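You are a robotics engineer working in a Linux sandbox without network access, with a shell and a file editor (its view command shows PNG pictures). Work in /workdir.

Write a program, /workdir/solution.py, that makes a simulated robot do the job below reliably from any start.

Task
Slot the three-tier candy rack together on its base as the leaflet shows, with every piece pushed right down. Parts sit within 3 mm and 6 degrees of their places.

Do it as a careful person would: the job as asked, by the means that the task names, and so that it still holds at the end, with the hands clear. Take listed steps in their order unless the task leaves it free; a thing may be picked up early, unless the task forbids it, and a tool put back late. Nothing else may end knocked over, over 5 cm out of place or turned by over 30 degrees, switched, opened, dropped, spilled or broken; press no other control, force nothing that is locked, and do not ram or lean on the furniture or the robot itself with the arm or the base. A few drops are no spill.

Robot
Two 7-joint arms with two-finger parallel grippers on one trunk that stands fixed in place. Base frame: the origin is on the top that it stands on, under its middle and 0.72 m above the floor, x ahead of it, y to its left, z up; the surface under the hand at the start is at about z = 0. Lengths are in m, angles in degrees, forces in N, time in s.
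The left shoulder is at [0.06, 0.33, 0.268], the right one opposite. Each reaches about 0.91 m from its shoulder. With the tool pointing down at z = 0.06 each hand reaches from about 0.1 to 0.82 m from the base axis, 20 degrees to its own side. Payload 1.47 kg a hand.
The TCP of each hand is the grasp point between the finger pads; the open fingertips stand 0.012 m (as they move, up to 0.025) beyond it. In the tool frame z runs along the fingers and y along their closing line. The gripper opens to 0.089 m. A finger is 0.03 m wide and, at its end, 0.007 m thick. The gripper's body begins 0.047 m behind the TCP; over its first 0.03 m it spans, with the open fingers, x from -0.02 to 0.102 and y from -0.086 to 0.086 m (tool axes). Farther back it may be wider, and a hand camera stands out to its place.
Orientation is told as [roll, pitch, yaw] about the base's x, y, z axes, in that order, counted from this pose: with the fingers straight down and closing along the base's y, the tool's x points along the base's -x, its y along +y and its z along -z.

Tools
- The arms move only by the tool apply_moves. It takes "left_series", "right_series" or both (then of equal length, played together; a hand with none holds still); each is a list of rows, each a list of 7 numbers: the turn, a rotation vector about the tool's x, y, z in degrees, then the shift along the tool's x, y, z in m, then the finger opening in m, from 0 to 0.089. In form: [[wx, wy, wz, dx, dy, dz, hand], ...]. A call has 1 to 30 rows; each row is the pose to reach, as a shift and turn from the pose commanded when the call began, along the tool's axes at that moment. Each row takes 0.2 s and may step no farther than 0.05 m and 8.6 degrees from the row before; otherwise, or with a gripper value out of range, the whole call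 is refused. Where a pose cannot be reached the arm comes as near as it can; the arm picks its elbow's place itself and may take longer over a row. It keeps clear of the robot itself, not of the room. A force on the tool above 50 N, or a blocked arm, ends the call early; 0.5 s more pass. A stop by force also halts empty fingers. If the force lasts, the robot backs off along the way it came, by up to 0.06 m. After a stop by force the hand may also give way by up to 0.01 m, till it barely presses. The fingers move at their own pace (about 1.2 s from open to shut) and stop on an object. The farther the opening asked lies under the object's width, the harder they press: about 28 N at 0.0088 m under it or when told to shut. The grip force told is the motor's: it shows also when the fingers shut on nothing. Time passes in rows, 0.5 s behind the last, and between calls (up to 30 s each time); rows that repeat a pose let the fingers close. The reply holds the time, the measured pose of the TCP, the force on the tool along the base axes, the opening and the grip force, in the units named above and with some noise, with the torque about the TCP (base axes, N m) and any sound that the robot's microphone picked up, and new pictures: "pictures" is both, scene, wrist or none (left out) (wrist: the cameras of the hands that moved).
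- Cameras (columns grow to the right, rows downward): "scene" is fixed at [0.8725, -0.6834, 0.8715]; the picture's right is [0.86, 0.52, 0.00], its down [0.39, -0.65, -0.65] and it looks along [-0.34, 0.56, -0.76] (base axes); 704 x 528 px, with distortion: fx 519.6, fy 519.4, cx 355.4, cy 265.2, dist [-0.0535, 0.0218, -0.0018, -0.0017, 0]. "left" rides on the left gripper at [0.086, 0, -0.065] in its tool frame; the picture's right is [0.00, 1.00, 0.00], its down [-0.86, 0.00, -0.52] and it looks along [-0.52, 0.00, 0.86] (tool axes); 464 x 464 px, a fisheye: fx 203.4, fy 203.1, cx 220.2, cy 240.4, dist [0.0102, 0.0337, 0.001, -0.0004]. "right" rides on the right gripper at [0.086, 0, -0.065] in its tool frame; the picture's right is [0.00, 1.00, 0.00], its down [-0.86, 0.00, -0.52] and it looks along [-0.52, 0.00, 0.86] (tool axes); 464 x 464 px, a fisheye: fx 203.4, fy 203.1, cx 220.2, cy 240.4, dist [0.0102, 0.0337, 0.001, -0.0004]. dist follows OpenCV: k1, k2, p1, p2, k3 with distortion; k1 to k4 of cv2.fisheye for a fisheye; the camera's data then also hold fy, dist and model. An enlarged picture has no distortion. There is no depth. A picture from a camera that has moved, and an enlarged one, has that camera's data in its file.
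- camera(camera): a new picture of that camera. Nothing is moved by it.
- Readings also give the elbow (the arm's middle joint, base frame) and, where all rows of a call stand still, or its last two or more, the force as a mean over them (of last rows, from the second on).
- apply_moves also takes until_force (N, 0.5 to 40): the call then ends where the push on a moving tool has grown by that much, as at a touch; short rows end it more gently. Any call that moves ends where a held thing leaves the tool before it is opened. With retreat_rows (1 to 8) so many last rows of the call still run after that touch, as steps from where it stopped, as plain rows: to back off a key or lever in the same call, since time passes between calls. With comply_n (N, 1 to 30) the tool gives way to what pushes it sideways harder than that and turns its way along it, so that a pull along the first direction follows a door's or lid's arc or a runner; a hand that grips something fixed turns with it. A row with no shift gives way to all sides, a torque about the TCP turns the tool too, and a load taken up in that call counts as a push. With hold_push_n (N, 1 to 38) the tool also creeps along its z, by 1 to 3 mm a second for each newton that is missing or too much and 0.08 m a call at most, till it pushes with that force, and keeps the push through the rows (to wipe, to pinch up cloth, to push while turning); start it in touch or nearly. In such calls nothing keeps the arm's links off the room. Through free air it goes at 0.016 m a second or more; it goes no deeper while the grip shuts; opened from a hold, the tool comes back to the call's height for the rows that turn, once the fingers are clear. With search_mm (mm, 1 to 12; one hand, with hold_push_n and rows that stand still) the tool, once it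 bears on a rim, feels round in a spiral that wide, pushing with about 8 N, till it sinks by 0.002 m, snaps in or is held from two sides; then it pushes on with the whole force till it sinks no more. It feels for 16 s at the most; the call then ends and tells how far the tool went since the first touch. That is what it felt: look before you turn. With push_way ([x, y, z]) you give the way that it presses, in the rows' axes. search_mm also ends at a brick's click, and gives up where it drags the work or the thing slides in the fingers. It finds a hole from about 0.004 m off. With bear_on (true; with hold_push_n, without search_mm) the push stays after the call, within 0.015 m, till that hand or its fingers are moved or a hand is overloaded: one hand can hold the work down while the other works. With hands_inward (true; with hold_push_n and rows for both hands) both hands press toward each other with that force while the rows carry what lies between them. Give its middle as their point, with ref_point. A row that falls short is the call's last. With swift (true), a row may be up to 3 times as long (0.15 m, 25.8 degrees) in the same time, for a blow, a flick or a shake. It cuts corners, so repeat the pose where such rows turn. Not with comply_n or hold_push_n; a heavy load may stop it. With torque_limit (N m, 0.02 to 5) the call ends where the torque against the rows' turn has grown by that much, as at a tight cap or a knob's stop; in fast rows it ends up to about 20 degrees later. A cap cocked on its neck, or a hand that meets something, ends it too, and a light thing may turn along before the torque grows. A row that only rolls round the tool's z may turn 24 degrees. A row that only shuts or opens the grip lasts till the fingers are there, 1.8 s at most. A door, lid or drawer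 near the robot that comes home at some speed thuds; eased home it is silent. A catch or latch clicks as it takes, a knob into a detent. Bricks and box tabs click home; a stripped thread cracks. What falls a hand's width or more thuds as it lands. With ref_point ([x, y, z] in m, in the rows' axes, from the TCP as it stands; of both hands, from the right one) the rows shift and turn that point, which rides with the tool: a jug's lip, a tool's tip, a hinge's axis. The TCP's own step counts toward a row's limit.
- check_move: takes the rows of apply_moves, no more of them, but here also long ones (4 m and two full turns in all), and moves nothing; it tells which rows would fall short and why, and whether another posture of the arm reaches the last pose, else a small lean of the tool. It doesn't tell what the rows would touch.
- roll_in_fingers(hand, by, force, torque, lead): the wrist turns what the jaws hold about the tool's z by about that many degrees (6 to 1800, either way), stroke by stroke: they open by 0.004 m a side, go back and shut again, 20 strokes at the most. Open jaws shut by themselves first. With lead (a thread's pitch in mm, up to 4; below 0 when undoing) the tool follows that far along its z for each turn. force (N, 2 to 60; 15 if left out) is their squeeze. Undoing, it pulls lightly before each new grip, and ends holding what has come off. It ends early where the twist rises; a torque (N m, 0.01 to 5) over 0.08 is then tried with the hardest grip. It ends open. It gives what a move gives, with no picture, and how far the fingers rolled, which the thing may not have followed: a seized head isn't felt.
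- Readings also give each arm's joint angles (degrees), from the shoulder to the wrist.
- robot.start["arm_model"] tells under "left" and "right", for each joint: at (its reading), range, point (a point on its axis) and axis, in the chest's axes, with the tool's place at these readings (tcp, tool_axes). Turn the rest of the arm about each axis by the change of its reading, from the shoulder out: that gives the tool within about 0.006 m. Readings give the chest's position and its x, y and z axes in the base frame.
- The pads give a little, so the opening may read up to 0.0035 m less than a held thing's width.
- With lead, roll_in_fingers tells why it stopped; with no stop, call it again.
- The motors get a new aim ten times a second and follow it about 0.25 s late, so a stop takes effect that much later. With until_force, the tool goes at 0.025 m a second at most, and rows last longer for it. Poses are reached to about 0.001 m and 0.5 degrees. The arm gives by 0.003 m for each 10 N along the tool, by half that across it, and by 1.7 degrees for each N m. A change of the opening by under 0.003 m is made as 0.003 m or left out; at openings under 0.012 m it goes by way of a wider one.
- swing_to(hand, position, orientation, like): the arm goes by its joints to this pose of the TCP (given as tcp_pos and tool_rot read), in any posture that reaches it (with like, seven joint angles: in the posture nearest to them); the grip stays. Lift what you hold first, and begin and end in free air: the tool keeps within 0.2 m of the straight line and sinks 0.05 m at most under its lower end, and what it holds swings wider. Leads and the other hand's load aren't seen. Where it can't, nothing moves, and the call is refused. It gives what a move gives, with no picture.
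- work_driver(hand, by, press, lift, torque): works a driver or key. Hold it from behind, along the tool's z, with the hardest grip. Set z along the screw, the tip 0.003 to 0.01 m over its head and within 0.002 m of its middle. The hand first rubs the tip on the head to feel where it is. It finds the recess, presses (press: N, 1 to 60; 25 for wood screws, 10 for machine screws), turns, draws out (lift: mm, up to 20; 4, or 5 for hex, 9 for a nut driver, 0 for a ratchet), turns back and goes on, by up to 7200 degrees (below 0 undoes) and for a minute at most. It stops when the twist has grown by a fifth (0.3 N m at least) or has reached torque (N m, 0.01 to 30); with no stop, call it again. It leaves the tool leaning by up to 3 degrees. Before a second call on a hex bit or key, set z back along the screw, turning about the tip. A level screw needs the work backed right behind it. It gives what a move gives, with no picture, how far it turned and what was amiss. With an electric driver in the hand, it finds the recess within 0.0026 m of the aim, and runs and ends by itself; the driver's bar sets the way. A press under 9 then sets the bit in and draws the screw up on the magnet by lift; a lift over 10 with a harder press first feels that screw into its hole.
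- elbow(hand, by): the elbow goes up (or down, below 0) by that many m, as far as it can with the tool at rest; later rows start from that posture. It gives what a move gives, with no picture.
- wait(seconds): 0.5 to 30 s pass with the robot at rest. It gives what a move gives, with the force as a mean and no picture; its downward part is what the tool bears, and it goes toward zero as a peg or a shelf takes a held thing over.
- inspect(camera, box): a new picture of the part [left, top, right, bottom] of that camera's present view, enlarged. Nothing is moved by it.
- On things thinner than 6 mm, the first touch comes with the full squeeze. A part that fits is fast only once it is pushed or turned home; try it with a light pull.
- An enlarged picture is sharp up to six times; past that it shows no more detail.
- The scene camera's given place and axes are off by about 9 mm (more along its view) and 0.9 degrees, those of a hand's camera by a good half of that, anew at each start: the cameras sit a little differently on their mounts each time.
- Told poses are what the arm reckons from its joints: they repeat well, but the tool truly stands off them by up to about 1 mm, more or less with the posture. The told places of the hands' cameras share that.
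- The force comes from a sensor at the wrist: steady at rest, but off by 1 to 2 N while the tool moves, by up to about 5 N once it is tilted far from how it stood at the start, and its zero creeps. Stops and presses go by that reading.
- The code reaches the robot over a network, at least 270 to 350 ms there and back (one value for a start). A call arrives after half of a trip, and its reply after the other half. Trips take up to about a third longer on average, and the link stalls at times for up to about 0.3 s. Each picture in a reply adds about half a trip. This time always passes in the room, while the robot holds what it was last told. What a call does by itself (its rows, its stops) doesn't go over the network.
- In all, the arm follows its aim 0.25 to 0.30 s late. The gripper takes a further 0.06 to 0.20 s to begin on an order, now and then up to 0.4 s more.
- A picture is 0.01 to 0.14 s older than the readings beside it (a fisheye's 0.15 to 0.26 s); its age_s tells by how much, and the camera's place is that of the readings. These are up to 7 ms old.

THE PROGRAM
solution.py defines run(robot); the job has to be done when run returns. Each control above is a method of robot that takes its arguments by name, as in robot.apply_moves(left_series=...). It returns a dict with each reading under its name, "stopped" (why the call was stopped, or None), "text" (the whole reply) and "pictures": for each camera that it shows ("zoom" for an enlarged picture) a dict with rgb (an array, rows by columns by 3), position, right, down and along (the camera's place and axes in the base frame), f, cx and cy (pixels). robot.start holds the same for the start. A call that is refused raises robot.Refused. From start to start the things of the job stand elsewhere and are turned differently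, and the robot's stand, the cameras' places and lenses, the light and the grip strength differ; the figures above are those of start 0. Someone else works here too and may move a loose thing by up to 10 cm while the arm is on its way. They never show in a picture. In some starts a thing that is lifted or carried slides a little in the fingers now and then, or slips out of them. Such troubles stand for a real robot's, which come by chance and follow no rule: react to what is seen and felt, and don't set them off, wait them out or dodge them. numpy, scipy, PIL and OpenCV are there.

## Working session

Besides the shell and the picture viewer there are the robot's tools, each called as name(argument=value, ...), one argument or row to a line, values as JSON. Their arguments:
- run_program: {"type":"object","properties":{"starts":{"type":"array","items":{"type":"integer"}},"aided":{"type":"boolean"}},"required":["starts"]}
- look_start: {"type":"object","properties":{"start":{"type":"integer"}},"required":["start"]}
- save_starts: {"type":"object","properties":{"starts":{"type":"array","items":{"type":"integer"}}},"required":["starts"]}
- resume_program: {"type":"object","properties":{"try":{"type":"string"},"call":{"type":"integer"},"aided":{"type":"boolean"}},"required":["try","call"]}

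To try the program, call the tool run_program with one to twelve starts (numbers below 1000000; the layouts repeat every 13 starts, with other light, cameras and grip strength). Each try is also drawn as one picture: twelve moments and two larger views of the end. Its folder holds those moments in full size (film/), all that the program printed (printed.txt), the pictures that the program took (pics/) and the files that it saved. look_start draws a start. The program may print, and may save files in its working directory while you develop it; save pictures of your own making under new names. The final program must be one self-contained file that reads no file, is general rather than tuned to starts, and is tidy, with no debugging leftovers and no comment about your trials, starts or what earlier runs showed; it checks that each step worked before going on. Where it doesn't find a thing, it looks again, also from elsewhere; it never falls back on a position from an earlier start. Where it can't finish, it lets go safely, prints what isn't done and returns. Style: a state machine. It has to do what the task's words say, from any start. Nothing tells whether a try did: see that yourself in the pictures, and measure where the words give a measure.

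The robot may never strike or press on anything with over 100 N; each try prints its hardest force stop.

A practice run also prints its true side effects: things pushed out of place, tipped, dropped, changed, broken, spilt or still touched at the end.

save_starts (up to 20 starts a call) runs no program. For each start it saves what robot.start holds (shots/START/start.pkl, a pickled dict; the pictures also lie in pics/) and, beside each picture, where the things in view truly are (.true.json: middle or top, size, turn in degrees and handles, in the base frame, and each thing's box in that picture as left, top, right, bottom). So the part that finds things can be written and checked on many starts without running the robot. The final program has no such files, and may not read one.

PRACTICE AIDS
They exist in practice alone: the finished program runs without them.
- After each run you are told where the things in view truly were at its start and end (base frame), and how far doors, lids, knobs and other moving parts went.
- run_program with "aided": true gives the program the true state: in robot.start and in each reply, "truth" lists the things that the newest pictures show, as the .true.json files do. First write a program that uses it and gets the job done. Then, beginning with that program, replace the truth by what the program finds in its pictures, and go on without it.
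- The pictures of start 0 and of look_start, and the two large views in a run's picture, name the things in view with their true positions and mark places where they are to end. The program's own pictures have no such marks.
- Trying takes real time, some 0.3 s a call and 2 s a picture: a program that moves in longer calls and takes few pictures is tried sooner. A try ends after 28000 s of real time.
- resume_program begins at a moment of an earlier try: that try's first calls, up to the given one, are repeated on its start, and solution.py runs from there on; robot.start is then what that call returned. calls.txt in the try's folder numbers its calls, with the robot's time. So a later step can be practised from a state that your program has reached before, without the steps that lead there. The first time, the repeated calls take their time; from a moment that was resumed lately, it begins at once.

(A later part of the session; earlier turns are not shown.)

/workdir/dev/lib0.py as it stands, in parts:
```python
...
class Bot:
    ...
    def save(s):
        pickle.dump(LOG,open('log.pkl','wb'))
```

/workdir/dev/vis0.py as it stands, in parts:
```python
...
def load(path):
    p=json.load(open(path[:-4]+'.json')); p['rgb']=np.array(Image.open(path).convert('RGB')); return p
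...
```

```bash
cd /workdir/dev
cat > p1_model.py <<'EOF'
"""Slot the three-tier candy rack together on its base.

Every piece is found with the wrist cameras by fitting its outline to the picture, gripped, measured
again in the hand over its place, lowered with a compliant, force-limited push and checked afterwards.

Jig frame: origin in the middle of the base's top, x towards the rack's front, y to the left, z up.
"""
import cv2
import numpy as np
from scipy.spatial.transform import Rotation

MM = 1e-3
DEG = np.pi / 180
EX, EY, EZ = np.eye(3)


# ---------------------------------------------------------------- poses

def frame(position=(0, 0, 0), yaw=0.0, pitch=0.0, roll=0.0):
    """A 4 x 4 pose from a position and angles in degrees."""
    pose = np.eye(4)
    pose[:3, :3] = Rotation.from_euler("xyz", [roll, pitch, yaw], degrees=True).as_matrix()
    pose[:3, 3] = position
    return pose


def nudge(six):
    """A pose from a shift in mm and a rotation vector in degrees."""
    pose = np.eye(4)
    pose[:3, :3] = cv2.Rodrigues(np.asarray(six[3:6], float) * DEG)[0]
    pose[:3, 3] = np.asarray(six[:3]) * MM
    return pose


def as_nudge(pose):
    return np.r_[pose[:3, 3] / MM, Rotation.from_matrix(pose[:3, :3]).as_rotvec(degrees=True)]


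def inverse(pose):
    back = np.eye(4)
    back[:3, :3] = pose[:3, :3].T
    back[:3, 3] = -pose[:3, :3].T @ pose[:3, 3]
    return back


def carry(pose, points):
    return np.asarray(points) @ pose[:3, :3].T + pose[:3, 3]


def moved(pose, x=0.0, y=0.0, z=0.0):
    """The pose shifted along the axes of the frame that it is given in."""
    return frame((x, y, z)) @ pose


def heading(pose):
    return np.degrees(np.arctan2(pose[1, 0], pose[0, 0]))


def wrap(angle):
    return (angle + 180) % 360 - 180


def unit(vector):
    return np.asarray(vector, float) / np.linalg.norm(vector)


POINTING_DOWN = frame(pitch=180)
CAMERA_PLACE = np.array([0.086, 0, -0.065])


def tool(position, yaw, pitch=0.0):
    """The pose of a tool that points down, in the angles that the robot tells."""
    return frame(position, yaw, pitch) @ POINTING_DOWN


# ---------------------------------------------------------------- the kit's shapes (mm)

class Shape:
    """Points along the visible edges of a piece, and boxes that fill it and can hide other things."""

    def __init__(self, name):
        self.name = name
        self.rows, self.box_list = [], []

    def edge(self, start, end, normal_a, normal_b, dark_side=(0, 0, 0), spacing=3.0):
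        start, end = np.array(start, float), np.array(end, float)
        length = np.linalg.norm(end - start)
        margin = min(1.5, 0.3 * length)
        count = max(2, int(round((length - 2 * margin) / spacing)) + 1)
        way = (end - start) / length
        for s in np.linspace(margin, length - margin, count):
            self.rows.append([(start + s * way) * MM, way, unit(normal_a), unit(normal_b), dark_side])

    def box(self, x, y, z):
        self.box_list.append(np.array([x, y, z], float).T * MM)

    def slab(self, length, width, thickness, slots):
        """A flat board, top at z = 0, with dark slots given as (x, y, size in x, size in y)."""
        for x, y, dx, dy, sign in [(0, 0, length, width, 1)] + [(*slot, -1) for slot in slots]:
            for out, along, a, b in ((EX, EY, dx, dy), (-EX, EY, dx, dy), (EY, EX, dy, dx), (-EY, EX, dy, dx)):
                middle = np.array([x, y, 0]) + out * a / 2
                self.edge(middle - along * b / 2, middle + along * b / 2, EZ, sign * out,
                          -out if sign < 0 else (0, 0, 0), 4.0 if sign > 0 else 1.5)
        self.box((-length / 2, length / 2), (-width / 2, width / 2), (-thickness, 0))

    def plate(self, outline, thickness, spacing=3.0):
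        """An upright board from its outline in x and z, counter-clockwise; None skips a stretch."""
        corners = [None if c is None else np.array([c[0], 0.0, c[1]]) for c in outline]
        half, last_out = EY * thickness / 2, None
        for a, b in zip(corners + corners[:1], corners[1:] + corners[:2]):
            if a is None or b is None:
                last_out = None
                continue
            way = unit(b - a)
            out = np.array([way[2], 0, -way[0]])
            if last_out is not None and last_out @ way < -0.3:
                self.edge(a - half, a + half, last_out, out, spacing=1.5)
            if np.linalg.norm(b - a) > 4.5 and not (a is corners[0] and last_out is not None):
                for sign in (1, -1):
                    self.edge(a + sign * half, b + sign * half, sign * EY, out, spacing=spacing)
            last_out = out

    def tab(self, x, width, thickness, root, tip, chamfer=(1.5, 3.0)):
        """A tongue with a chamfered end."""
        up = EZ * np.sign(tip - root)
        neck = tip - chamfer[1] * up[2]
        for out, along, a, b in ((EX, EY, width, thickness), (-EX, EY, width, thickness),
                                 (EY, EX, thickness, width), (-EY, EX, thickness, width)):
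            slope = out * chamfer[1] + up * chamfer[0]
            low = np.array([x, 0, neck]) + out * a / 2
            high = np.array([x, 0, tip]) + out * (a / 2 - chamfer[0])
            self.edge(low - along * b / 2, low + along * b / 2, out, slope, spacing=2.0)
            self.edge(high - along * (b / 2 - chamfer[0]), high + along * (b / 2 - chamfer[0]), up, slope, spacing=2.0)
        for sx in (1, -1):
            for sy in (1, -1):
                corner = np.array([x + sx * width / 2, sy * thickness / 2, 0])
                self.edge(corner + EZ * root, corner + EZ * neck, sx * EX, sy * EY, spacing=2.0)
        self.box((x - width / 2, x + width / 2), (-thickness / 2, thickness / 2), sorted((root, neck)))

    def done(self):
        self.points, self.ways, self.normal_a, self.normal_b, self.dark = np.array(self.rows, float).transpose(1, 0, 2)
        self.boxes = np.array(self.box_list)
        return self


SIDE_Y = 100.0
FEET_X = (-50.0, 65.0)
FOOT_DEPTH = 14.0
TIER_X = (62.0, 0.0, -62.0)
TIER_Z = (50.0, 75.0, 100.0)
TAB_HEIGHT = 24.0
SHELF_THICKNESS = 9.0
NOTCH_X = (93.0, 31.0, -31.0, -93.0)
NOTCH_Z = (12.0, 37.0, 62.0, 87.0)
NOTCH_DEPTH = 12.0
LANE_Y = 33.3
DIVIDER_TAB = 8.0


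def base_shape():
    shape = Shape("base")
    shape.slab(220, 250, 15, [(x, y, 30.6, 9.6) for x in FEET_X for y in (-SIDE_Y, SIDE_Y)])
    return shape.done()


def shelf_shape(name, lanes):
    shape = Shape(name)
    shape.slab(240, 55, SHELF_THICKNESS,
               [(x, 0, 9.6, 30.6) for x in (-SIDE_Y, SIDE_Y)] + [(x, 0, 6.6, 24.6) for x in lanes])
    return shape.done()


def side_shape():
    shape = Shape("side")
    outline = [(108, 0), (108, 24), (98.3, 24), (96.3, 21), (96.3, NOTCH_Z[0]), (89.7, NOTCH_Z[0])]
    for x, z, notch in zip(TIER_X, TIER_Z, NOTCH_Z[1:]):
        outline += [(x + 27.7, z - 3), (x + 25.7, z), (x + 15, z), None, (x - 15, z), (x - 25.7, z),
                    (x - 27.7, z - 3), (x - 27.7, notch), (x - 34.3, notch)]
        shape.box((x - 27.7, x + 27.7), (-4.5, 4.5), (0, z - 1))
        shape.box((x - 34.3, x - 27.7), (-4.5, 4.5), (0, notch))
        shape.tab(x, 30, 9, z, z + TAB_HEIGHT)
    outline += [(-96.3, 109), (-98.3, 112), (-108, 112), (-108, 0)]
    for x in FEET_X:
        outline += [(x - 15, 0), None, (x + 15, 0)]
        shape.tab(x, 30, 9, 0, -FOOT_DEPTH)
    shape.plate(outline, 9)
    shape.box((96.3, 108), (-4.5, 4.5), (0, 23))
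    shape.box((89.7, 96.3), (-4.5, 4.5), (0, NOTCH_Z[0]))
    shape.box((-108, -96.3), (-4.5, 4.5), (0, 111))
    return shape.done()


def rounded_top(half_length, height, radius):
    arc = [(half_length - radius + radius * np.cos(a), height - radius + radius * np.sin(a))
           for a in np.linspace(0, np.pi / 2, 5)]
    return arc + [(-x, z) for x, z in arc[::-1]]


def panel_shape(name, height):
    shape = Shape(name)
    outline = [(120, 0)] + rounded_top(120, height, 10) + [(-120, 0)]
    for x in (-SIDE_Y, SIDE_Y):
        outline += [(x - 7, 0), (x - 5, 3), (x - 5, NOTCH_DEPTH), (x + 5, NOTCH_DEPTH), (x + 5, 3), (x + 7, 0)]
    shape.plate(outline, 6)
    shape.box((-120, 120), (-3, 3), (NOTCH_DEPTH, height - 8))
    shape.box((-113, 113), (-3, 3), (NOTCH_DEPTH, height))
    shape.box((-94, 94), (-3, 3), (0, NOTCH_DEPTH))
    shape.height = height
    return shape.done()


def divider_shape():
    shape = Shape("divider")
    shape.plate([(26, 0)] + rounded_top(26, 26, 8) + [(-26, 0), (-12, 0), None, (12, 0)], 6, spacing=1.5)
    shape.tab(0, 24, 6, 0, -DIVIDER_TAB, (1.5, 2.5))
    shape.box((-26, 26), (-3, 3), (0, 20))
    shape.box((-20, 20), (-3, 3), (0, 26))
    return shape.done()


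BASE = base_shape()
SIDE = side_shape()
SHELF = shelf_shape("two-slot shelf", (-LANE_Y, LANE_Y))
TOP_SHELF = shelf_shape("one-slot shelf", (0,))
LIP = panel_shape("lip", 75)
HEADER = panel_shape("header", 112)
DIVIDER = divider_shape()


def gripper_boxes(gap):
    """Boxes round the fingers and the gripper's body, in the tool frame."""
    half = gap / 2 / MM
    tip = 25.5 - 13 * (gap / 0.089) ** 2
    boxes = [((-42, 42), (-62, 62), (-200, -52))]
    for sign in (1, -1):
        boxes.append(((-16, 16), sorted((sign * (half - 0.3), sign * (half + 9))), (tip - 42, tip + 0.5)))
        boxes.append(((-10, 10), sorted((sign * half, sign * (half + 15))), (tip - 42, tip - 6)))
        boxes.append(((-16, 16), sorted((sign * half, sign * (half + 21))), (-60, tip - 39)))
        boxes.append(((-16, 16), sorted((sign * 5, sign * (half + 55))), (-100, tip - 62)))
    return np.array(boxes, float).transpose(0, 2, 1) * MM
EOF
cat > p2_vision.py <<'EOF'


# ---------------------------------------------------------------- pictures and outline fitting

class View:
    """One picture with its lens; `told` is the camera's pose as the robot reckons it."""

    def __init__(self, picture):
        self.data = picture
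        self.image = cv2.GaussianBlur(np.log(picture["rgb"].astype(np.float32) + 25), (0, 0), 0.6)
        self.told = np.eye(4)
        axes = np.array([picture["right"], picture["down"], picture["along"]]).T
        self.told[:3, :3] = Rotation.from_matrix(axes).as_matrix()
        self.told[:3, 3] = picture["position"]
        self.pose = self.told
        self.hiders = []
        self.slopes = {}

    def project(self, points):
        """Pixels of points that are given in the camera's frame."""
        data = self.data
        x, y, z = np.moveaxis(points, -1, 0)
        if data.get("model") == "fisheye":
            k = data["dist"]
            radius = np.hypot(x, y) + 1e-12
            angle = np.minimum(np.arctan2(radius, z), 1.6)
            a2 = angle * angle
            scale = angle * (1 + a2 * (k[0] + a2 * (k[1] + a2 * (k[2] + a2 * k[3])))) / radius
            x, y = x * scale, y * scale
        else:
            z = np.maximum(z, 1e-4)
            x, y = np.clip(x / z, -3, 3), np.clip(y / z, -3, 3)
            if data.get("model") == "radial":
                k = data["dist"]
                r2 = x * x + y * y
                gain = 1 + r2 * (k[0] + r2 * (k[1] + r2 * k[4]))
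                x, y = (x * gain + 2 * k[2] * x * y + k[3] * (r2 + 2 * x * x),
                        y * gain + k[2] * (r2 + 2 * y * y) + 2 * k[3] * x * y)
        return np.stack([data["f"] * x + data["cx"], data.get("fy", data["f"]) * y + data["cy"]], -1)

    def inside(self, pixels, margin=4):
        height, width = self.image.shape[:2]
        x, y = np.moveaxis(pixels, -1, 0)
        good = (x > margin) & (y > margin) & (x < width - 1 - margin) & (y < height - 1 - margin)
        if self.data.get("model") == "fisheye":
            good &= np.hypot(x - self.data["cx"], y - self.data["cy"]) < 0.515 * width - margin
        return good

    def sample(self, pixels, image=None):
        image = self.image if image is None else image
        flat = np.asarray(pixels, np.float32).reshape(-1, 2)
        padded = np.resize(flat, (-(-len(flat) // 1024) * 1024, 2)).reshape(-1, 1024, 2)
        values = cv2.remap(image, padded, None, cv2.INTER_LINEAR, borderMode=cv2.BORDER_REPLICATE)
        return values.reshape(padded.size // 2, -1)[:len(flat)].reshape(*pixels.shape[:-1], -1)

    def slope_field(self, blur):
        """The colour gradient's structure tensor (xx, xy, yy), spread over `blur` pixels."""
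        if blur not in self.slopes:
            gx = cv2.Sobel(self.image, cv2.CV_32F, 1, 0, scale=1 / 8)
            gy = cv2.Sobel(self.image, cv2.CV_32F, 0, 1, scale=1 / 8)
            tensor = np.dstack([(gx * gx).mean(2), (gx * gy).mean(2), (gy * gy).mean(2)])
            strength = tensor[..., :1] + tensor[..., 2:]
            self.slopes[blur] = cv2.GaussianBlur(tensor / (strength + 0.03 ** 2), (0, 0), blur)
        return self.slopes[blur]


def hidden(eye, points, hiders, slack=0.3 * MM):
    """Which points lie behind one of the hiders, a list of (pose, boxes), as seen from the eye."""
    blocked = np.zeros(len(points), bool)
    for pose, boxes in hiders:
        back = inverse(pose)
        origin = carry(back, eye)
        rays = carry(back, points) - origin
        rays[np.abs(rays) < 1e-9] = 1e-9
        a = (boxes[:, None, 0] + slack - origin) / rays
        b = (boxes[:, None, 1] - slack - origin) / rays
        enter, leave = np.minimum(a, b).max(2), np.maximum(a, b).min(2)
        blocked |= ((enter < leave) & (leave > 0) & (enter < 0.995)).any(0)
    return blocked


class Sighting:
    """The edge points of a shape that one view should show, and where the picture really has them.

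    `place(x)` gives the shape's pose in the camera's frame for the unknowns x.
    """

    def __init__(self, view, shape, place, others=()):
        self.view, self.shape, self.place = view, shape, place
        to_camera = inverse(view.pose)
        self.hiders = [(to_camera @ pose, boxes) for pose, boxes in list(others) + view.hiders]

    def choose(self, x):
        shape, view, pose = self.shape, self.view, self.place(x)
        points = carry(pose, shape.points)
        rays = points / np.linalg.norm(points, axis=1)[:, None]
        facing_a = -np.sum(rays * (shape.normal_a @ pose[:3, :3].T), 1)
        facing_b = -np.sum(rays * (shape.normal_b @ pose[:3, :3].T), 1)
        pixels = view.project(points)
        along = view.project(points + MM * shape.ways @ pose[:3, :3].T) - pixels
        scale = np.linalg.norm(along, axis=1)
        good = (np.maximum(facing_a, facing_b) > 0.12) & view.inside(pixels) & (scale > 0.2) & (points[:, 2] > 0.005)
        index = np.flatnonzero(good)
        index = index[~hidden(np.zeros(3), points[index], self.hiders + [(pose, shape.boxes)])]
        self.index, self.points, self.pixels = index, shape.points[index], pixels[index]
        self.along = along[index] / scale[index, None]
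        self.across = self.along[:, ::-1] * [1, -1]
        dark = view.project(points[index] + MM * shape.dark[index] @ pose[:3, :3].T) - self.pixels
        self.darker = np.sign(np.round(np.sum(dark * self.across, 1), 6))
        self.share = np.clip(scale[index] * 1.5, 0.3, 1)

    def search(self, reach):
        """Find the edge nearest to each point, up to `reach` pixels across it."""
        count = len(self.points)
        self.weight, self.target = np.zeros(count), self.pixels
        if not count:
            return
        steps = np.arange(-reach - 1.5, reach + 1.51, 0.5)
        line = self.pixels[:, None] + steps[:, None] * self.across[:, None]
        profile = sum(self.view.sample(line + s * self.along[:, None]) for s in (-1, 0, 1)) / 3
        slope = profile[:, 2:] - profile[:, :-2]
        strength = np.where(self.darker[:, None] != 0, np.maximum(-self.darker[:, None] * slope.mean(2), 0),
                            np.sqrt((slope ** 2).mean(2)))
        before, middle, after = strength[:, :-2], strength[:, 1:-1], strength[:, 2:]
        offsets = steps[2:-2]
        merit = np.where((middle >= before) & (middle > after), np.sqrt(middle), 0) * np.exp(-(offsets / reach) ** 2)
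        rows, best = np.arange(count), merit.argmax(1)
        a, b, c = before[rows, best], middle[rows, best], after[rows, best]
        offset = offsets[best] + 0.25 * np.clip((c - a) / np.maximum(2 * b - a - c, 1e-9), -1, 1)
        self.target = self.pixels + offset[:, None] * self.across
        self.weight = (merit[rows, best] > 0) * np.clip((b - 0.008) / 0.04, 0, 1) * self.share

    def misses(self, x):
        return np.sum((self.view.project(carry(self.place(x), self.points)) - self.target) * self.across, 1)

    def support(self, x):
        """The part of the expected outline that the picture confirms."""
        if not len(self.points):
            return 0.0
        return float(np.sum((self.weight > 0.15 * self.share) * (np.abs(self.misses(x)) < 0.8) * self.share)
                     / np.sum(self.share))

    def scores(self, candidates, blur):
        """How well the picture's edges agree with the outline for each candidate of the unknowns."""
        if not len(self.points):
            return np.zeros(len(candidates))
        pick = slice(None, None, max(1, len(self.points) // 200))
        poses = np.array([self.place(x) for x in candidates])
        pixels = self.view.project(self.points[pick] @ poses[:, :3, :3].transpose(0, 2, 1) + poses[:, None, :3, 3])
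        xx, xy, yy = np.moveaxis(self.view.sample(pixels, self.view.slope_field(blur)), -1, 0)
        nx, ny = self.across[pick].T
        agree = (xx - yy) * (nx * nx - ny * ny) + 4 * xy * nx * ny
        return (agree * self.view.inside(pixels)) @ self.share[pick] * len(self.points) / len(nx)


def fit(sightings, x, spread, reaches=(4, 2.5, 1.5, 1.5), prior=None):
    """Adjust the unknowns until the outlines lie on the picture's edges; returns them and their errors.

    `spread` tells how far each unknown may plausibly be from `prior`; those with none stay as they are.
    """
    x, spread = np.array(x, float), np.array(spread, float)
    prior = x.copy() if prior is None else np.array(prior, float)
    free = np.flatnonzero(spread > 0)
    for reach in reaches:
        for sighting in sightings:
            sighting.choose(x)
            sighting.search(reach)
        trust = np.concatenate([s.weight for s in sightings])
        for _ in range(3):
            misses = np.concatenate([s.misses(x) for s in sightings])
            slopes = np.array([np.concatenate([s.misses(x + 0.01 * np.eye(len(x))[i]) for s in sightings]) - misses
                               for i in free]).T / 0.01
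            weight = trust / (1 + (misses / (0.25 * reach)) ** 2) ** 2 / 0.7 ** 2
            normal = slopes.T @ (slopes * weight[:, None]) + np.diag(spread[free] ** -2)
            x[free] -= np.linalg.solve(normal, slopes.T @ (weight * misses) + (x - prior)[free] / spread[free] ** 2)
    errors = np.zeros(len(x))
    errors[free] = np.sqrt(np.diag(np.linalg.inv(normal)))
    return x, errors


def grid(x, spans):
    """All combinations of steps round x; `spans` maps an unknown's index to (range, step)."""
    axes = [np.arange(-round(span / step), round(span / step) + 1) * step for span, step in spans.values()]
    candidates = np.tile(np.array(x, float), (int(np.prod([len(a) for a in axes])), 1))
    candidates[:, list(spans)] += np.stack(np.meshgrid(*axes, indexing="ij"), -1).reshape(len(candidates), -1)
    return candidates


def best_on_grid(sightings, x, spans, blur):
    candidates = grid(x, spans)
    total = np.zeros(len(candidates))
    for sighting in sightings:
        sighting.choose(x)
        total += sighting.scores(candidates, blur)
    return candidates[total.argmax()]


def support(sightings, x):
    sizes = [s.share.sum() for s in sightings]
    return float(np.dot(sizes, [s.support(x) for s in sightings]) / max(sum(sizes), 1e-9))
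EOF
cat > dbg.py <<'EOF'
import pickle, glob, sys, time
from PIL import Image, ImageDraw
np.set_printoptions(precision=2,suppress=True,linewidth=170)
def mont(ims,cols,out='/tmp/m.png'):
    ims=[i if isinstance(i,Image.Image) else Image.fromarray(i) for i in ims]
    w=max(i.width for i in ims); h=max(i.height for i in ims)
    W=Image.new('RGB',(w*cols,h*((len(ims)+cols-1)//cols)))
    for j,i in enumerate(ims): W.paste(i,(w*(j%cols),h*(j//cols)))
    W.save(out)
def draw(ss,x,k=2,crop=None,text=''):
    v=ss[0].view
    im=Image.fromarray(cv2.resize(v.data['rgb'],None,fx=k,fy=k,interpolation=cv2.INTER_CUBIC)); d=ImageDraw.Draw(im)
    for s in ss:
        if s.view is not v: continue
        s.choose(x); s.search(1.5)
        if not len(s.points): continue
        ok=(s.weight>0.15*s.share)&(np.abs(s.misses(x))<0.8)
        for p,o in zip((s.pixels+.5)*k-.5,ok): d.rectangle([p[0]-.4,p[1]-.4,p[0]+.6,p[1]+.6],fill=(0,255,255) if o else (255,0,0))
    if crop: im=im.crop([c*k for c in crop])
    ImageDraw.Draw(im).text((3,3),text,fill='yellow')
    return im
def toolpose(r,h):
    a=r[h+'_tool_rot']; return tool(r[h+'_tcp_pos'],0)*1 if 0 else frame(r[h+'_tcp_pos'],a[2],a[1],a[0])@POINTING_DOWN
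def load8(path='../runs/008_start0/log.pkl'):
    L=pickle.load(open(path,'rb')); out=[]; st={}
    for t,r in L:
        st.update({k:v for k,v in r.items() if k!='pictures'})
        if r.get('pictures'):
            h,p=list(r['pictures'].items())[0]; v=View(p); v.tag=t; v.hand=h; v.tool=toolpose(st,h); v.gap=st[h+'_finger_gap']; v.hiders=[(v.tool,gripper_boxes(v.gap))]; v.truth=st.get('truth'); out.append(v)
    return out
EOF
cat > t1.py <<'EOF'
for f in ('p1_model.py','p2_vision.py','dbg.py'): exec(open(f).read())
V=load8()
J0=frame((0.535,-0.055,0.029))
ims=[];cal={}
for h in ('right','left'):
  allv=[v for v in V if v.tag=='cal' and v.hand==h]
  print(h,as_nudge(inverse(allv[0].tool)@allv[0].told))
  for sel in ([0,1,2,3,4,5,6],[0,1,4],[0,1,4,5],[0,1,4,6],[1,3,6]):
    vs=[allv[i] for i in sel]
    ss=[Sighting(v,BASE,lambda x,v=v: inverse(v.told@nudge(x[:6]))@J0@nudge(x[6:])) for v in vs]
    t=time.time()
    x=best_on_grid(ss,np.zeros(12),{0:(10,2),1:(10,2),2:(10,2)},2)
    x,e=fit(ss,x,[5,5,5,.6,.6,.6,10,10,10,.1,.1,2],(6,4,2.5,1.5,1.5),prior=np.zeros(12))
    print(sel,x,'sup',round(support(ss,x),2),'rms',np.array([np.std(s.misses(x)[s.weight>.3]) for s in ss]),round(time.time()-t,1))
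    if len(sel)==7:
        print('  err',e); cal[h]=x; ims.append(draw(ss[1:2],x))
        for s in ss:
            v=s.view; s2=Sighting(v,BASE,lambda y,v=v: inverse(v.told@nudge(x[:6]))@J0@nudge(y))
            y,e=fit([s2],x[6:],[3,3,3,.3,.3,1],(1.5,1.5)); print('     view',y-x[6:])
pickle.dump(cal,open('cal8.pkl','wb'))
mont(ims,2)
EOF
python3 t1.py
```

```text
right [ 85.6    0.46 -64.4  -24.43 -24.38  87.61]
[0, 1, 2, 3, 4, 5, 6] [ 2.61 -2.18  2.52 -0.16  0.47  0.31 -0.29 -1.35 -0.04 -0.09 -0.01 -0.42] sup 0.83 rms [0.58 0.59 0.51 0.53 0.58 0.5  0.5 ] 1.2
  err [0.4  0.25 0.26 0.04 0.11 0.14 0.06 0.06 0.29 0.05 0.05 0.17]
     view [-0.2   0.07  0.17 -0.09 -0.02 -0.01]
     view [ 0.05  0.06 -0.13  0.02  0.07  0.01]
     view [ 0.04 -0.02 -0.02  0.05 -0.09 -0.03]
     view [ 0.09  0.01 -0.02 -0.03  0.07 -0.03]
     view [-0.08  0.11  0.01 -0.05  0.01  0.  ]
     view [ 0.08  0.05 -0.11 -0.03 -0.07  0.03]
     view [ 0.03 -0.2  -0.1   0.05  0.03  0.01]
[0, 1, 4] [ 3.64 -0.76  0.49 -0.11  0.3   0.1  -0.38 -1.29  2.43 -0.07 -0.01 -0.34] sup 0.79 rms [0.6  0.59 0.61] 0.4
[0, 1, 4, 5] [ 3.86 -0.93  0.29 -0.18  0.18  0.43 -0.34 -1.29  2.59 -0.08  0.   -0.67] sup 0.81 rms [0.57 0.59 0.6  0.5 ] 0.6
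[0, 1, 4, 6] [ 2.78 -1.75  2.19 -0.09  0.53 -0.13 -0.39 -1.31  0.38 -0.07 -0.02 -0.  ] sup 0.81 rms [0.6  0.59 0.6  0.5 ] 0.6
[1, 3, 6] [ 2.49 -2.07  2.48 -0.12  0.53  0.08 -0.19 -1.37 -0.05 -0.03  0.03 -0.19] sup 0.83 rms [0.58 0.53 0.49] 0.4
left [ 86.58   0.47 -64.9  -24.41 -24.39  87.64]
[0, 1, 2, 3, 4, 5, 6] [-3.12  1.79  7.25 -0.04 -0.07 -0.13  0.27 -0.72  0.63 -0.06 -0.04  0.06] sup 0.84 rms [0.5  0.51 0.51 0.54 0.53 0.5  0.51] 1.1
  err [0.38 0.26 0.27 0.04 0.11 0.14 0.06 0.06 0.31 0.05 0.05 0.17]
     view [-0.03 -0.05  0.08  0.05 -0.02  0.01]
     view [-0.11  0.08  0.02 -0.02 -0.05  0.03]
     view [ 0.05 -0.16 -0.2   0.08  0.01 -0.04]
     view [ 0.01 -0.09  0.08 -0.   -0.06 -0.  ]
     view [-0.03  0.06  0.21 -0.11  0.05  0.01]
     view [ 0.04 -0.16 -0.04  0.05 -0.09  0.05]
     view [ 0.05  0.29 -0.2  -0.14  0.02 -0.01]
[0, 1, 4] [-3.13  3.86  4.   -0.01 -0.09 -0.    0.24 -0.68  4.55 -0.07 -0.03 -0.05] sup 0.82 rms [0.51 0.52 0.54] 0.4
[0, 1, 4, 5] [-3.14  3.65  3.98 -0.07 -0.03 -0.23  0.25 -0.69  4.51 -0.05 -0.03  0.17] sup 0.83 rms [0.5  0.51 0.54 0.5 ] 0.5
[0, 1, 4, 6] [-2.48  2.16  7.04  0.02 -0.25  0.1   0.25 -0.66  0.92 -0.07 -0.03 -0.22] sup 0.85 rms [0.5  0.51 0.54 0.5 ] 0.6
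[1, 3, 6] [-2.48  1.89  7.17 -0.01 -0.29  0.19  0.38 -0.69  0.65 -0.04 -0.   -0.32] sup 0.87 rms [0.51 0.53 0.49] 0.4
```

View /tmp/m.png

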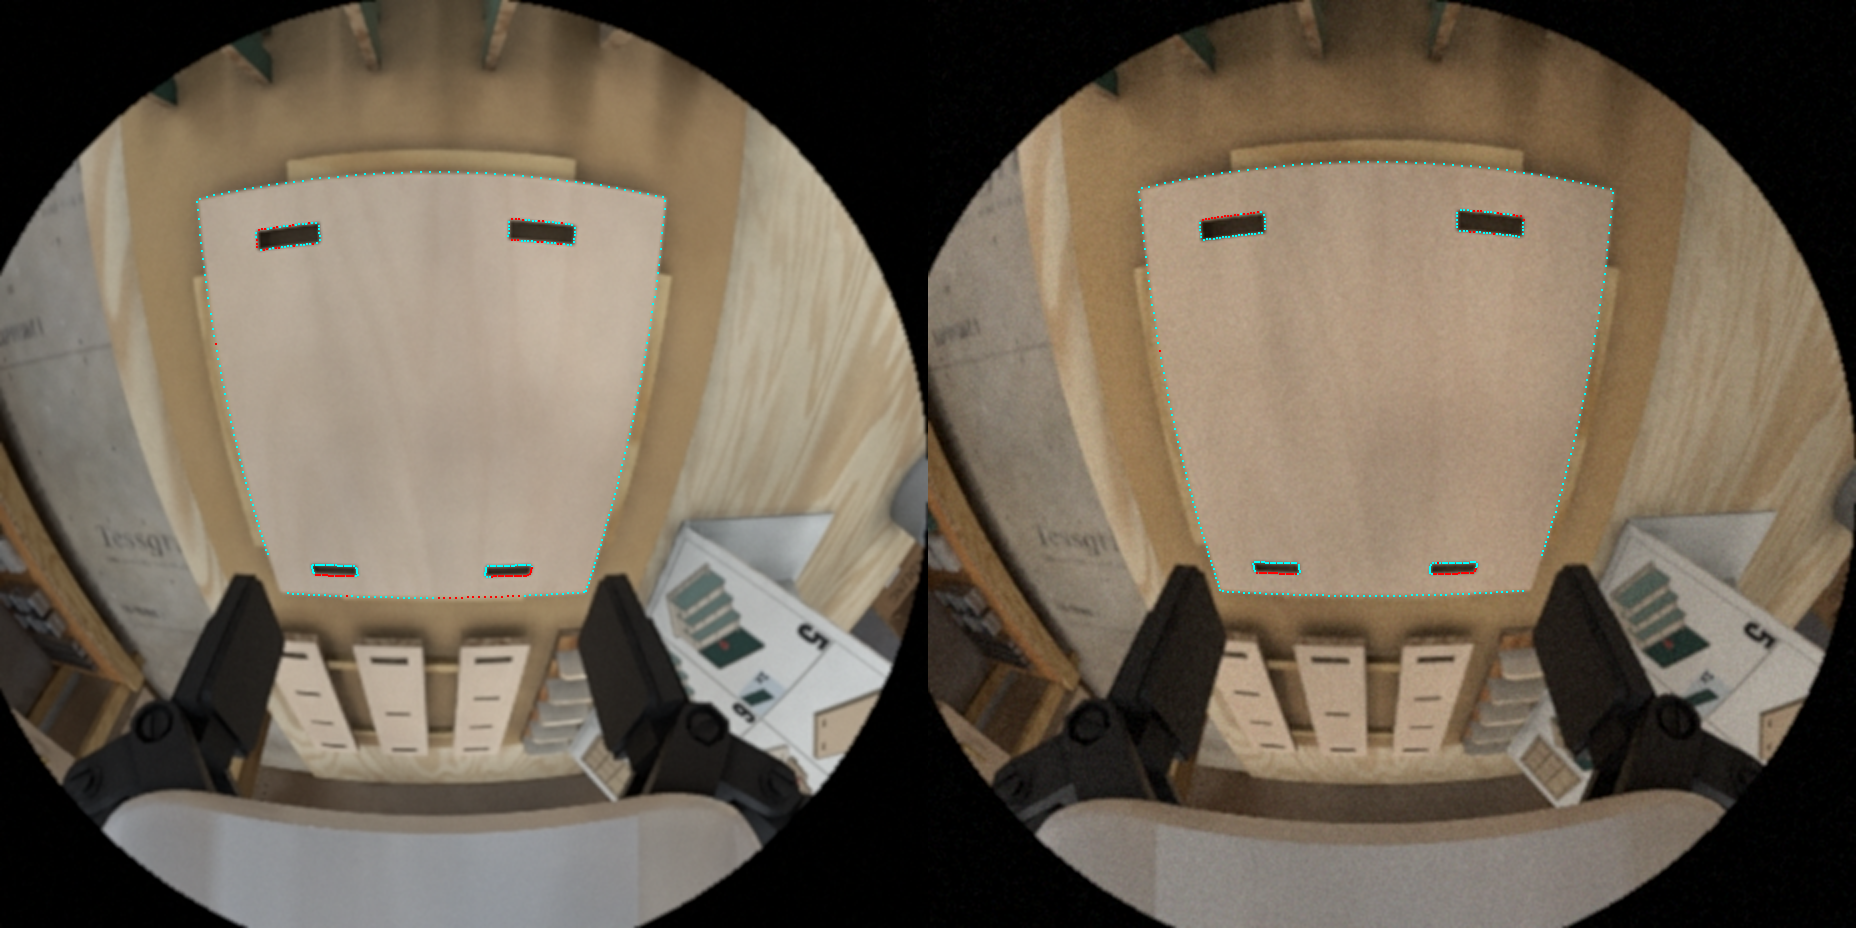

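```bash
cd /workdir/dev; cat > t2.py <<'EOF'
for f in ('p1_model.py','p2_vision.py','dbg.py'): exec(open(f).read())
V=load8()
J0=frame((0.535,-0.055,0.029))
for h in ('right','left'):
  vs=[v for v in V if v.hand==h]; M=inverse(vs[0].tool)@vs[0].told
  D=np.array([as_nudge(inverse(M)@inverse(v.tool)@v.told) for v in vs]); print(h,'std',D.std(0),'mean',D.mean(0)); print(np.array([as_nudge(inverse(v.tool)@v.told)[:3] for v in vs[:7]]).tolist().__repr__()[:0], np.array([as_nudge(inverse(v.tool)@v.told)[:3] for v in vs[:7]]).ravel())
  vs=[v for v in V if v.tag=='cal' and v.hand==h]
  for g in (1,1.5,2.2):
   for sh in (0,0.5,-0.5):
    if sh and g!=1.5: continue
    for v in vs:
        v.image=cv2.GaussianBlur((v.data['rgb'].astype(np.float32)/160)**g/g,(0,0),0.6); v.slopes={}; v.data['cx']=220.2+sh; v.data['cy']=240.4+sh
    ss=[Sighting(v,BASE,lambda x,v=v: inverse(v.told@nudge(x[:6]))@J0@nudge(x[6:])) for v in vs]
    x=best_on_grid(ss,np.zeros(12),{0:(10,2),1:(10,2),2:(10,2)},2)
    x,e=fit(ss,x,[5,5,5,.6,.6,.6,10,10,10,.1,.1,2],(6,4,2.5,1.5,1.5),prior=np.zeros(12))
    m=np.concatenate([s.misses(x) for s in ss]); d=np.concatenate([s.darker for s in ss]); w=np.concatenate([s.weight for s in ss])>.3
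    print(g,sh,x,round(support(ss,x),2),'rms slot',np.std(m[w&(d!=0)]).round(2),'bias',np.mean((m*d)[w&(d!=0)]).round(2),'rim',np.std(m[w&(d==0)]).round(2))
EOF
python3 t2.py
```

```text
right std [0.3  0.36 0.36 0.06 0.04 0.05] mean [-0.1  -0.76 -0.35  0.03 -0.01  0.02]
 [ 85.6    0.46 -64.4   86.49   0.45 -64.35  86.27   0.42 -64.3   85.64  -0.03 -64.1   85.99  -0.55 -64.45  85.99   0.04 -64.45  85.95   0.52 -64.39]
1 0 [ 2.73 -2.15  2.29 -0.18  0.46  0.29 -0.27 -1.37 -0.11 -0.06  0.03 -0.41] 0.98 rms slot 0.37 bias -0.33 rim 0.28
1.5 0 [ 2.77 -2.13  2.19 -0.19  0.44  0.33 -0.26 -1.39 -0.11 -0.05  0.05 -0.47] 0.98 rms slot 0.22 bias -0.14 rim 0.28
1.5 0.5 [ 3.04 -1.95  2.15 -0.3   0.5   0.4  -0.25 -1.39 -0.1  -0.05  0.06 -0.55] 0.99 rms slot 0.22 bias -0.14 rim 0.28
1.5 -0.5 [ 2.53 -2.32  2.24 -0.09  0.36  0.28 -0.26 -1.39 -0.12 -0.05  0.04 -0.42] 0.98 rms slot 0.21 bias -0.13 rim 0.28
2.2 0 [ 2.75 -2.13  2.2  -0.19  0.43  0.36 -0.27 -1.38 -0.2  -0.06  0.03 -0.5 ] 0.99 rms slot 0.19 bias 0.07 rim 0.27
left std [0.5  0.24 0.24 0.05 0.04 0.04] mean [-0.23 -0.28  0.13 -0.01  0.02  0.  ]
 [ 86.58   0.47 -64.9   86.57  -0.48 -64.7   86.89   0.04 -64.7   86.37   0.91 -64.65  85.77   0.41 -64.7   86.5    0.47 -64.8   86.75   0.4  -64.53]
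1 0 [-2.87  1.74  7.1  -0.06 -0.12 -0.12  0.33 -0.72  0.45 -0.04  0.01  0.01] 0.99 rms slot 0.37 bias -0.32 rim 0.25
1.5 0 [-2.58  1.57  7.19 -0.09 -0.19 -0.05  0.34 -0.71  0.22 -0.04  0.02 -0.08] 0.99 rms slot 0.22 bias -0.14 rim 0.23
1.5 0.5 [-2.31  1.75  7.13 -0.19 -0.13  0.02  0.35 -0.71  0.25 -0.04  0.02 -0.16] 0.99 rms slot 0.22 bias -0.13 rim 0.24
1.5 -0.5 [-2.87  1.39  7.24  0.02 -0.25 -0.13  0.33 -0.71  0.21 -0.04  0.01  0.  ] 0.99 rms slot 0.22 bias -0.13 rim 0.24
2.2 0 [-2.52  1.64  7.07 -0.08 -0.21 -0.03  0.32 -0.69  0.29 -0.05  0.   -0.12] 0.99 rms slot 0.2 bias 0.08 rim 0.23
```

```bash
cd /workdir/dev; cat > t3.py <<'EOF'
for f in ('p1_model.py','p2_vision.py','dbg.py'): exec(open(f).read())
V=load8()
MOUNT=np.eye(4); a=np.array([-0.5165,0,0.8563]); MOUNT[:3,:3]=np.array([[0,1,0],[-a[2],0,a[0]],a]).T; MOUNT[:3,3]=CAMERA_PLACE
for h in ('right','left'):
  for v in [v for v in V if v.hand==h][:26]:
    T=v.told@inverse(MOUNT)
    print(h[0],v.tag[:13].ljust(13),(v.tool[:3,3]*1000).round(),round(heading(v.tool)),(T[:3,3]-v.tool[:3,3])*1000, Rotation.from_matrix(T[:3,:3]@v.tool[:3,:3].T).as_rotvec(degrees=True))
EOF
python3 t3.py
```

```text
r cal           [536. -55. 160.] 0 [-0.45 -0.47 -0.53] [-0.04  0.05 -0.02]
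r cal           [535. -55. 160.] -90 [-0.44 -0.5  -0.67] [-0.02  0.07 -0.05]
r cal           [535. -55. 160.] -45 [-0.08 -0.47 -0.71] [-0.06  0.05 -0.08]
r cal           [535. -55. 159.] 45 [-0.51 -0.22 -0.7 ] [-0.09  0.1  -0.11]
r cal           [535. -54. 160.] 90 [-0.72 -0.12 -0.41] [-0.1   0.07 -0.06]
r cal           [496. -55. 241.] 0 [-0.05 -0.09 -0.51] [-0.02  0.03  0.02]
r cal           [454. -55. 160.] 0 [ 0.06 -0.45 -0.53] [-0.01  0.06 -0.08]
r over          [ 534. -306.  299.] -45 [-0.08 -0.88 -0.35] [-0.03  0.08  0.02]
r look side     [ 405. -355.  190.] -90 [-0.21 -0.46 -0.32] [ 0.02  0.03 -0.02]
r gripped side  [ 405. -355.  112.] -90 [-0.22 -0.57 -0.68] [-0.02  0.06 -0.05]
r high side     [536.  45. 261.] 0 [-0.89 -0.74 -1.58] [-0.08  0.18 -0.03]
r hover side    [535.  44. 142.] 0 [-0.23  0.17 -0.43] [-0.09  0.08 -0.04]
r placed side   [536.  44. 195.] 0 [-0.04 -0.42 -0.62] [-0.02  0.02 -0.02]
r look side     [ 457. -355.  189.] -90 [-0.56 -0.56 -0.52] [0.02 0.07 0.02]
r gripped side  [ 457. -354.  112.] -90 [-0.49 -0.78 -0.73] [-0.06  0.   -0.03]
r high side     [ 536. -154.  260.] 0 [-0.11 -1.19 -0.82] [ 0.01  0.02 -0.16]
r hover side    [ 535. -155.  142.] 0 [-0.12 -0.41 -0.71] [-0.03  0.06 -0.03]
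r placed side   [ 535. -154.  201.] 0 [-0.19 -0.51 -0.32] [-0.02  0.09 -0.04]
r look lip      [ 666. -355.  181.] -90 [-0.13 -0.62 -0.8 ] [-0.03  0.04  0.01]
r gripped lip   [ 665. -355.   98.] -90 [-0.26 -0.71 -0.93] [-0.06  0.06 -0.09]
r high lip      [629. -54. 260.] -90 [-0.46 -0.71 -1.38] [ 0.08  0.07 -0.07]
r hover0 lip    [630. -55. 184.] -90 [-0.46 -0.72 -0.73] [-0.05 -0.   -0.08]
r hover lip     [628. -55. 162.] -90 [-0.35 -0.55 -0.61] [-0.07  0.03 -0.06]
r placed lip    [628. -56. 172.] -90 [-0.32 -0.73 -0.81] [-0.01  0.05  0.02]
r look lip      [ 612. -355.  180.] -90 [-0.28 -0.52 -0.82] [-0.01 -0.04 -0.1 ]
r gripped lip   [ 613. -356.   98.] -90 [-0.27 -0.41 -0.62] [-0.01  0.04 -0.06]
l cal           [535. -54. 160.] 0 [ 0.54 -0.41 -0.05] [-0.03  0.03 -0.06]
l cal           [535. -56. 160.] -90 [ 0.38 -0.63 -0.38] [-0.05  0.05  0.02]
l cal           [534. -55. 159.] -45 [ 0.62 -0.63 -0.29] [-0.03  0.04 -0.06]
l cal           [535. -55. 160.] 45 [ 0.77 -0.48 -0.14] [-0.11  0.08 -0.04]
l cal           [535. -55. 160.] 90 [ 0.24 -0.34 -0.15] [-0.1   0.02 -0.1 ]
l cal           [496. -55. 239.] 0 [ 0.37 -0.59 -0.02] [-0.09  0.12  0.01]
l cal           [455. -55. 160.] 0 [ 0.74 -0.43 -0.12] [-0.01  0.07  0.  ]
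l over          [534. 195. 301.] -45 [ 0.56 -0.93 -0.6 ] [-0.    0.05 -0.07]
l !look shelf   [486. 245. 100.] -90 [ 0.82 -1.08 -0.18] [-0.02 -0.02 -0.04]
l gripped shelf [486. 246.  39.] -90 [ 0.52 -1.03 -0.51] [ 0.02  0.03 -0.09]
l high shelf    [597. -55. 198.] -90 [ 0.5  -0.71 -0.52] [-0.05  0.03 -0.04]
l hover shelf   [598. -55. 132.] -90 [ 0.58 -0.84 -0.28] [-0.02  0.01 -0.08]
l placed shelf  [597. -55. 196.] -90 [ 0.46 -0.66 -1.24] [ 0.04  0.1  -0.04]
l !look shelf   [571. 245. 100.] -90 [ 0.23 -0.7  -0.63] [ 0.01 -0.02 -0.05]
l gripped shelf [571. 245.  38.] -90 [ 0.25 -0.81 -0.25] [-0.    0.06 -0.05]
l high shelf    [535. -56. 199.] -90 [ 0.1  -0.69 -0.12] [-0.01 -0.03 -0.09]
l hover shelf   [535. -56. 157.] -90 [ 0.32 -0.78 -0.18] [ 0.01  0.01 -0.  ]
l placed shelf  [534. -55. 195.] -90 [ 0.68 -1.09 -0.32] [ 0.02  0.01 -0.07]
l !look shelf   [656. 245. 100.] -90 [ 0.52 -0.54 -0.35] [-0.03  0.03 -0.01]
l gripped shelf [656. 245.  38.] -90 [ 0.43 -0.91 -0.38] [ 0.02  0.   -0.01]
l high shelf    [473. -55. 199.] -90 [ 0.39 -1.34 -0.12] [-0.05 -0.02 -0.14]
l hover shelf   [473. -55. 182.] -90 [ 0.54 -0.95 -0.34] [-0.06  0.01 -0.04]
l placed shelf  [472. -54. 195.] -90 [ 0.68 -0.73 -0.17] [ 0.02  0.06 -0.05]
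l look divider  [405. 153. 105.] 0 [ 0.75 -0.59 -0.34] [-0.07  0.04 -0.07]
l gripped divid [404. 153.  54.] 0 [ 0.61 -0.69 -0.08] [-0.06  0.08 -0.03]
l high divider  [596. -89. 231.] 0 [ 0.3  -0.66 -0.71] [ 0.03  0.1  -0.11]
```

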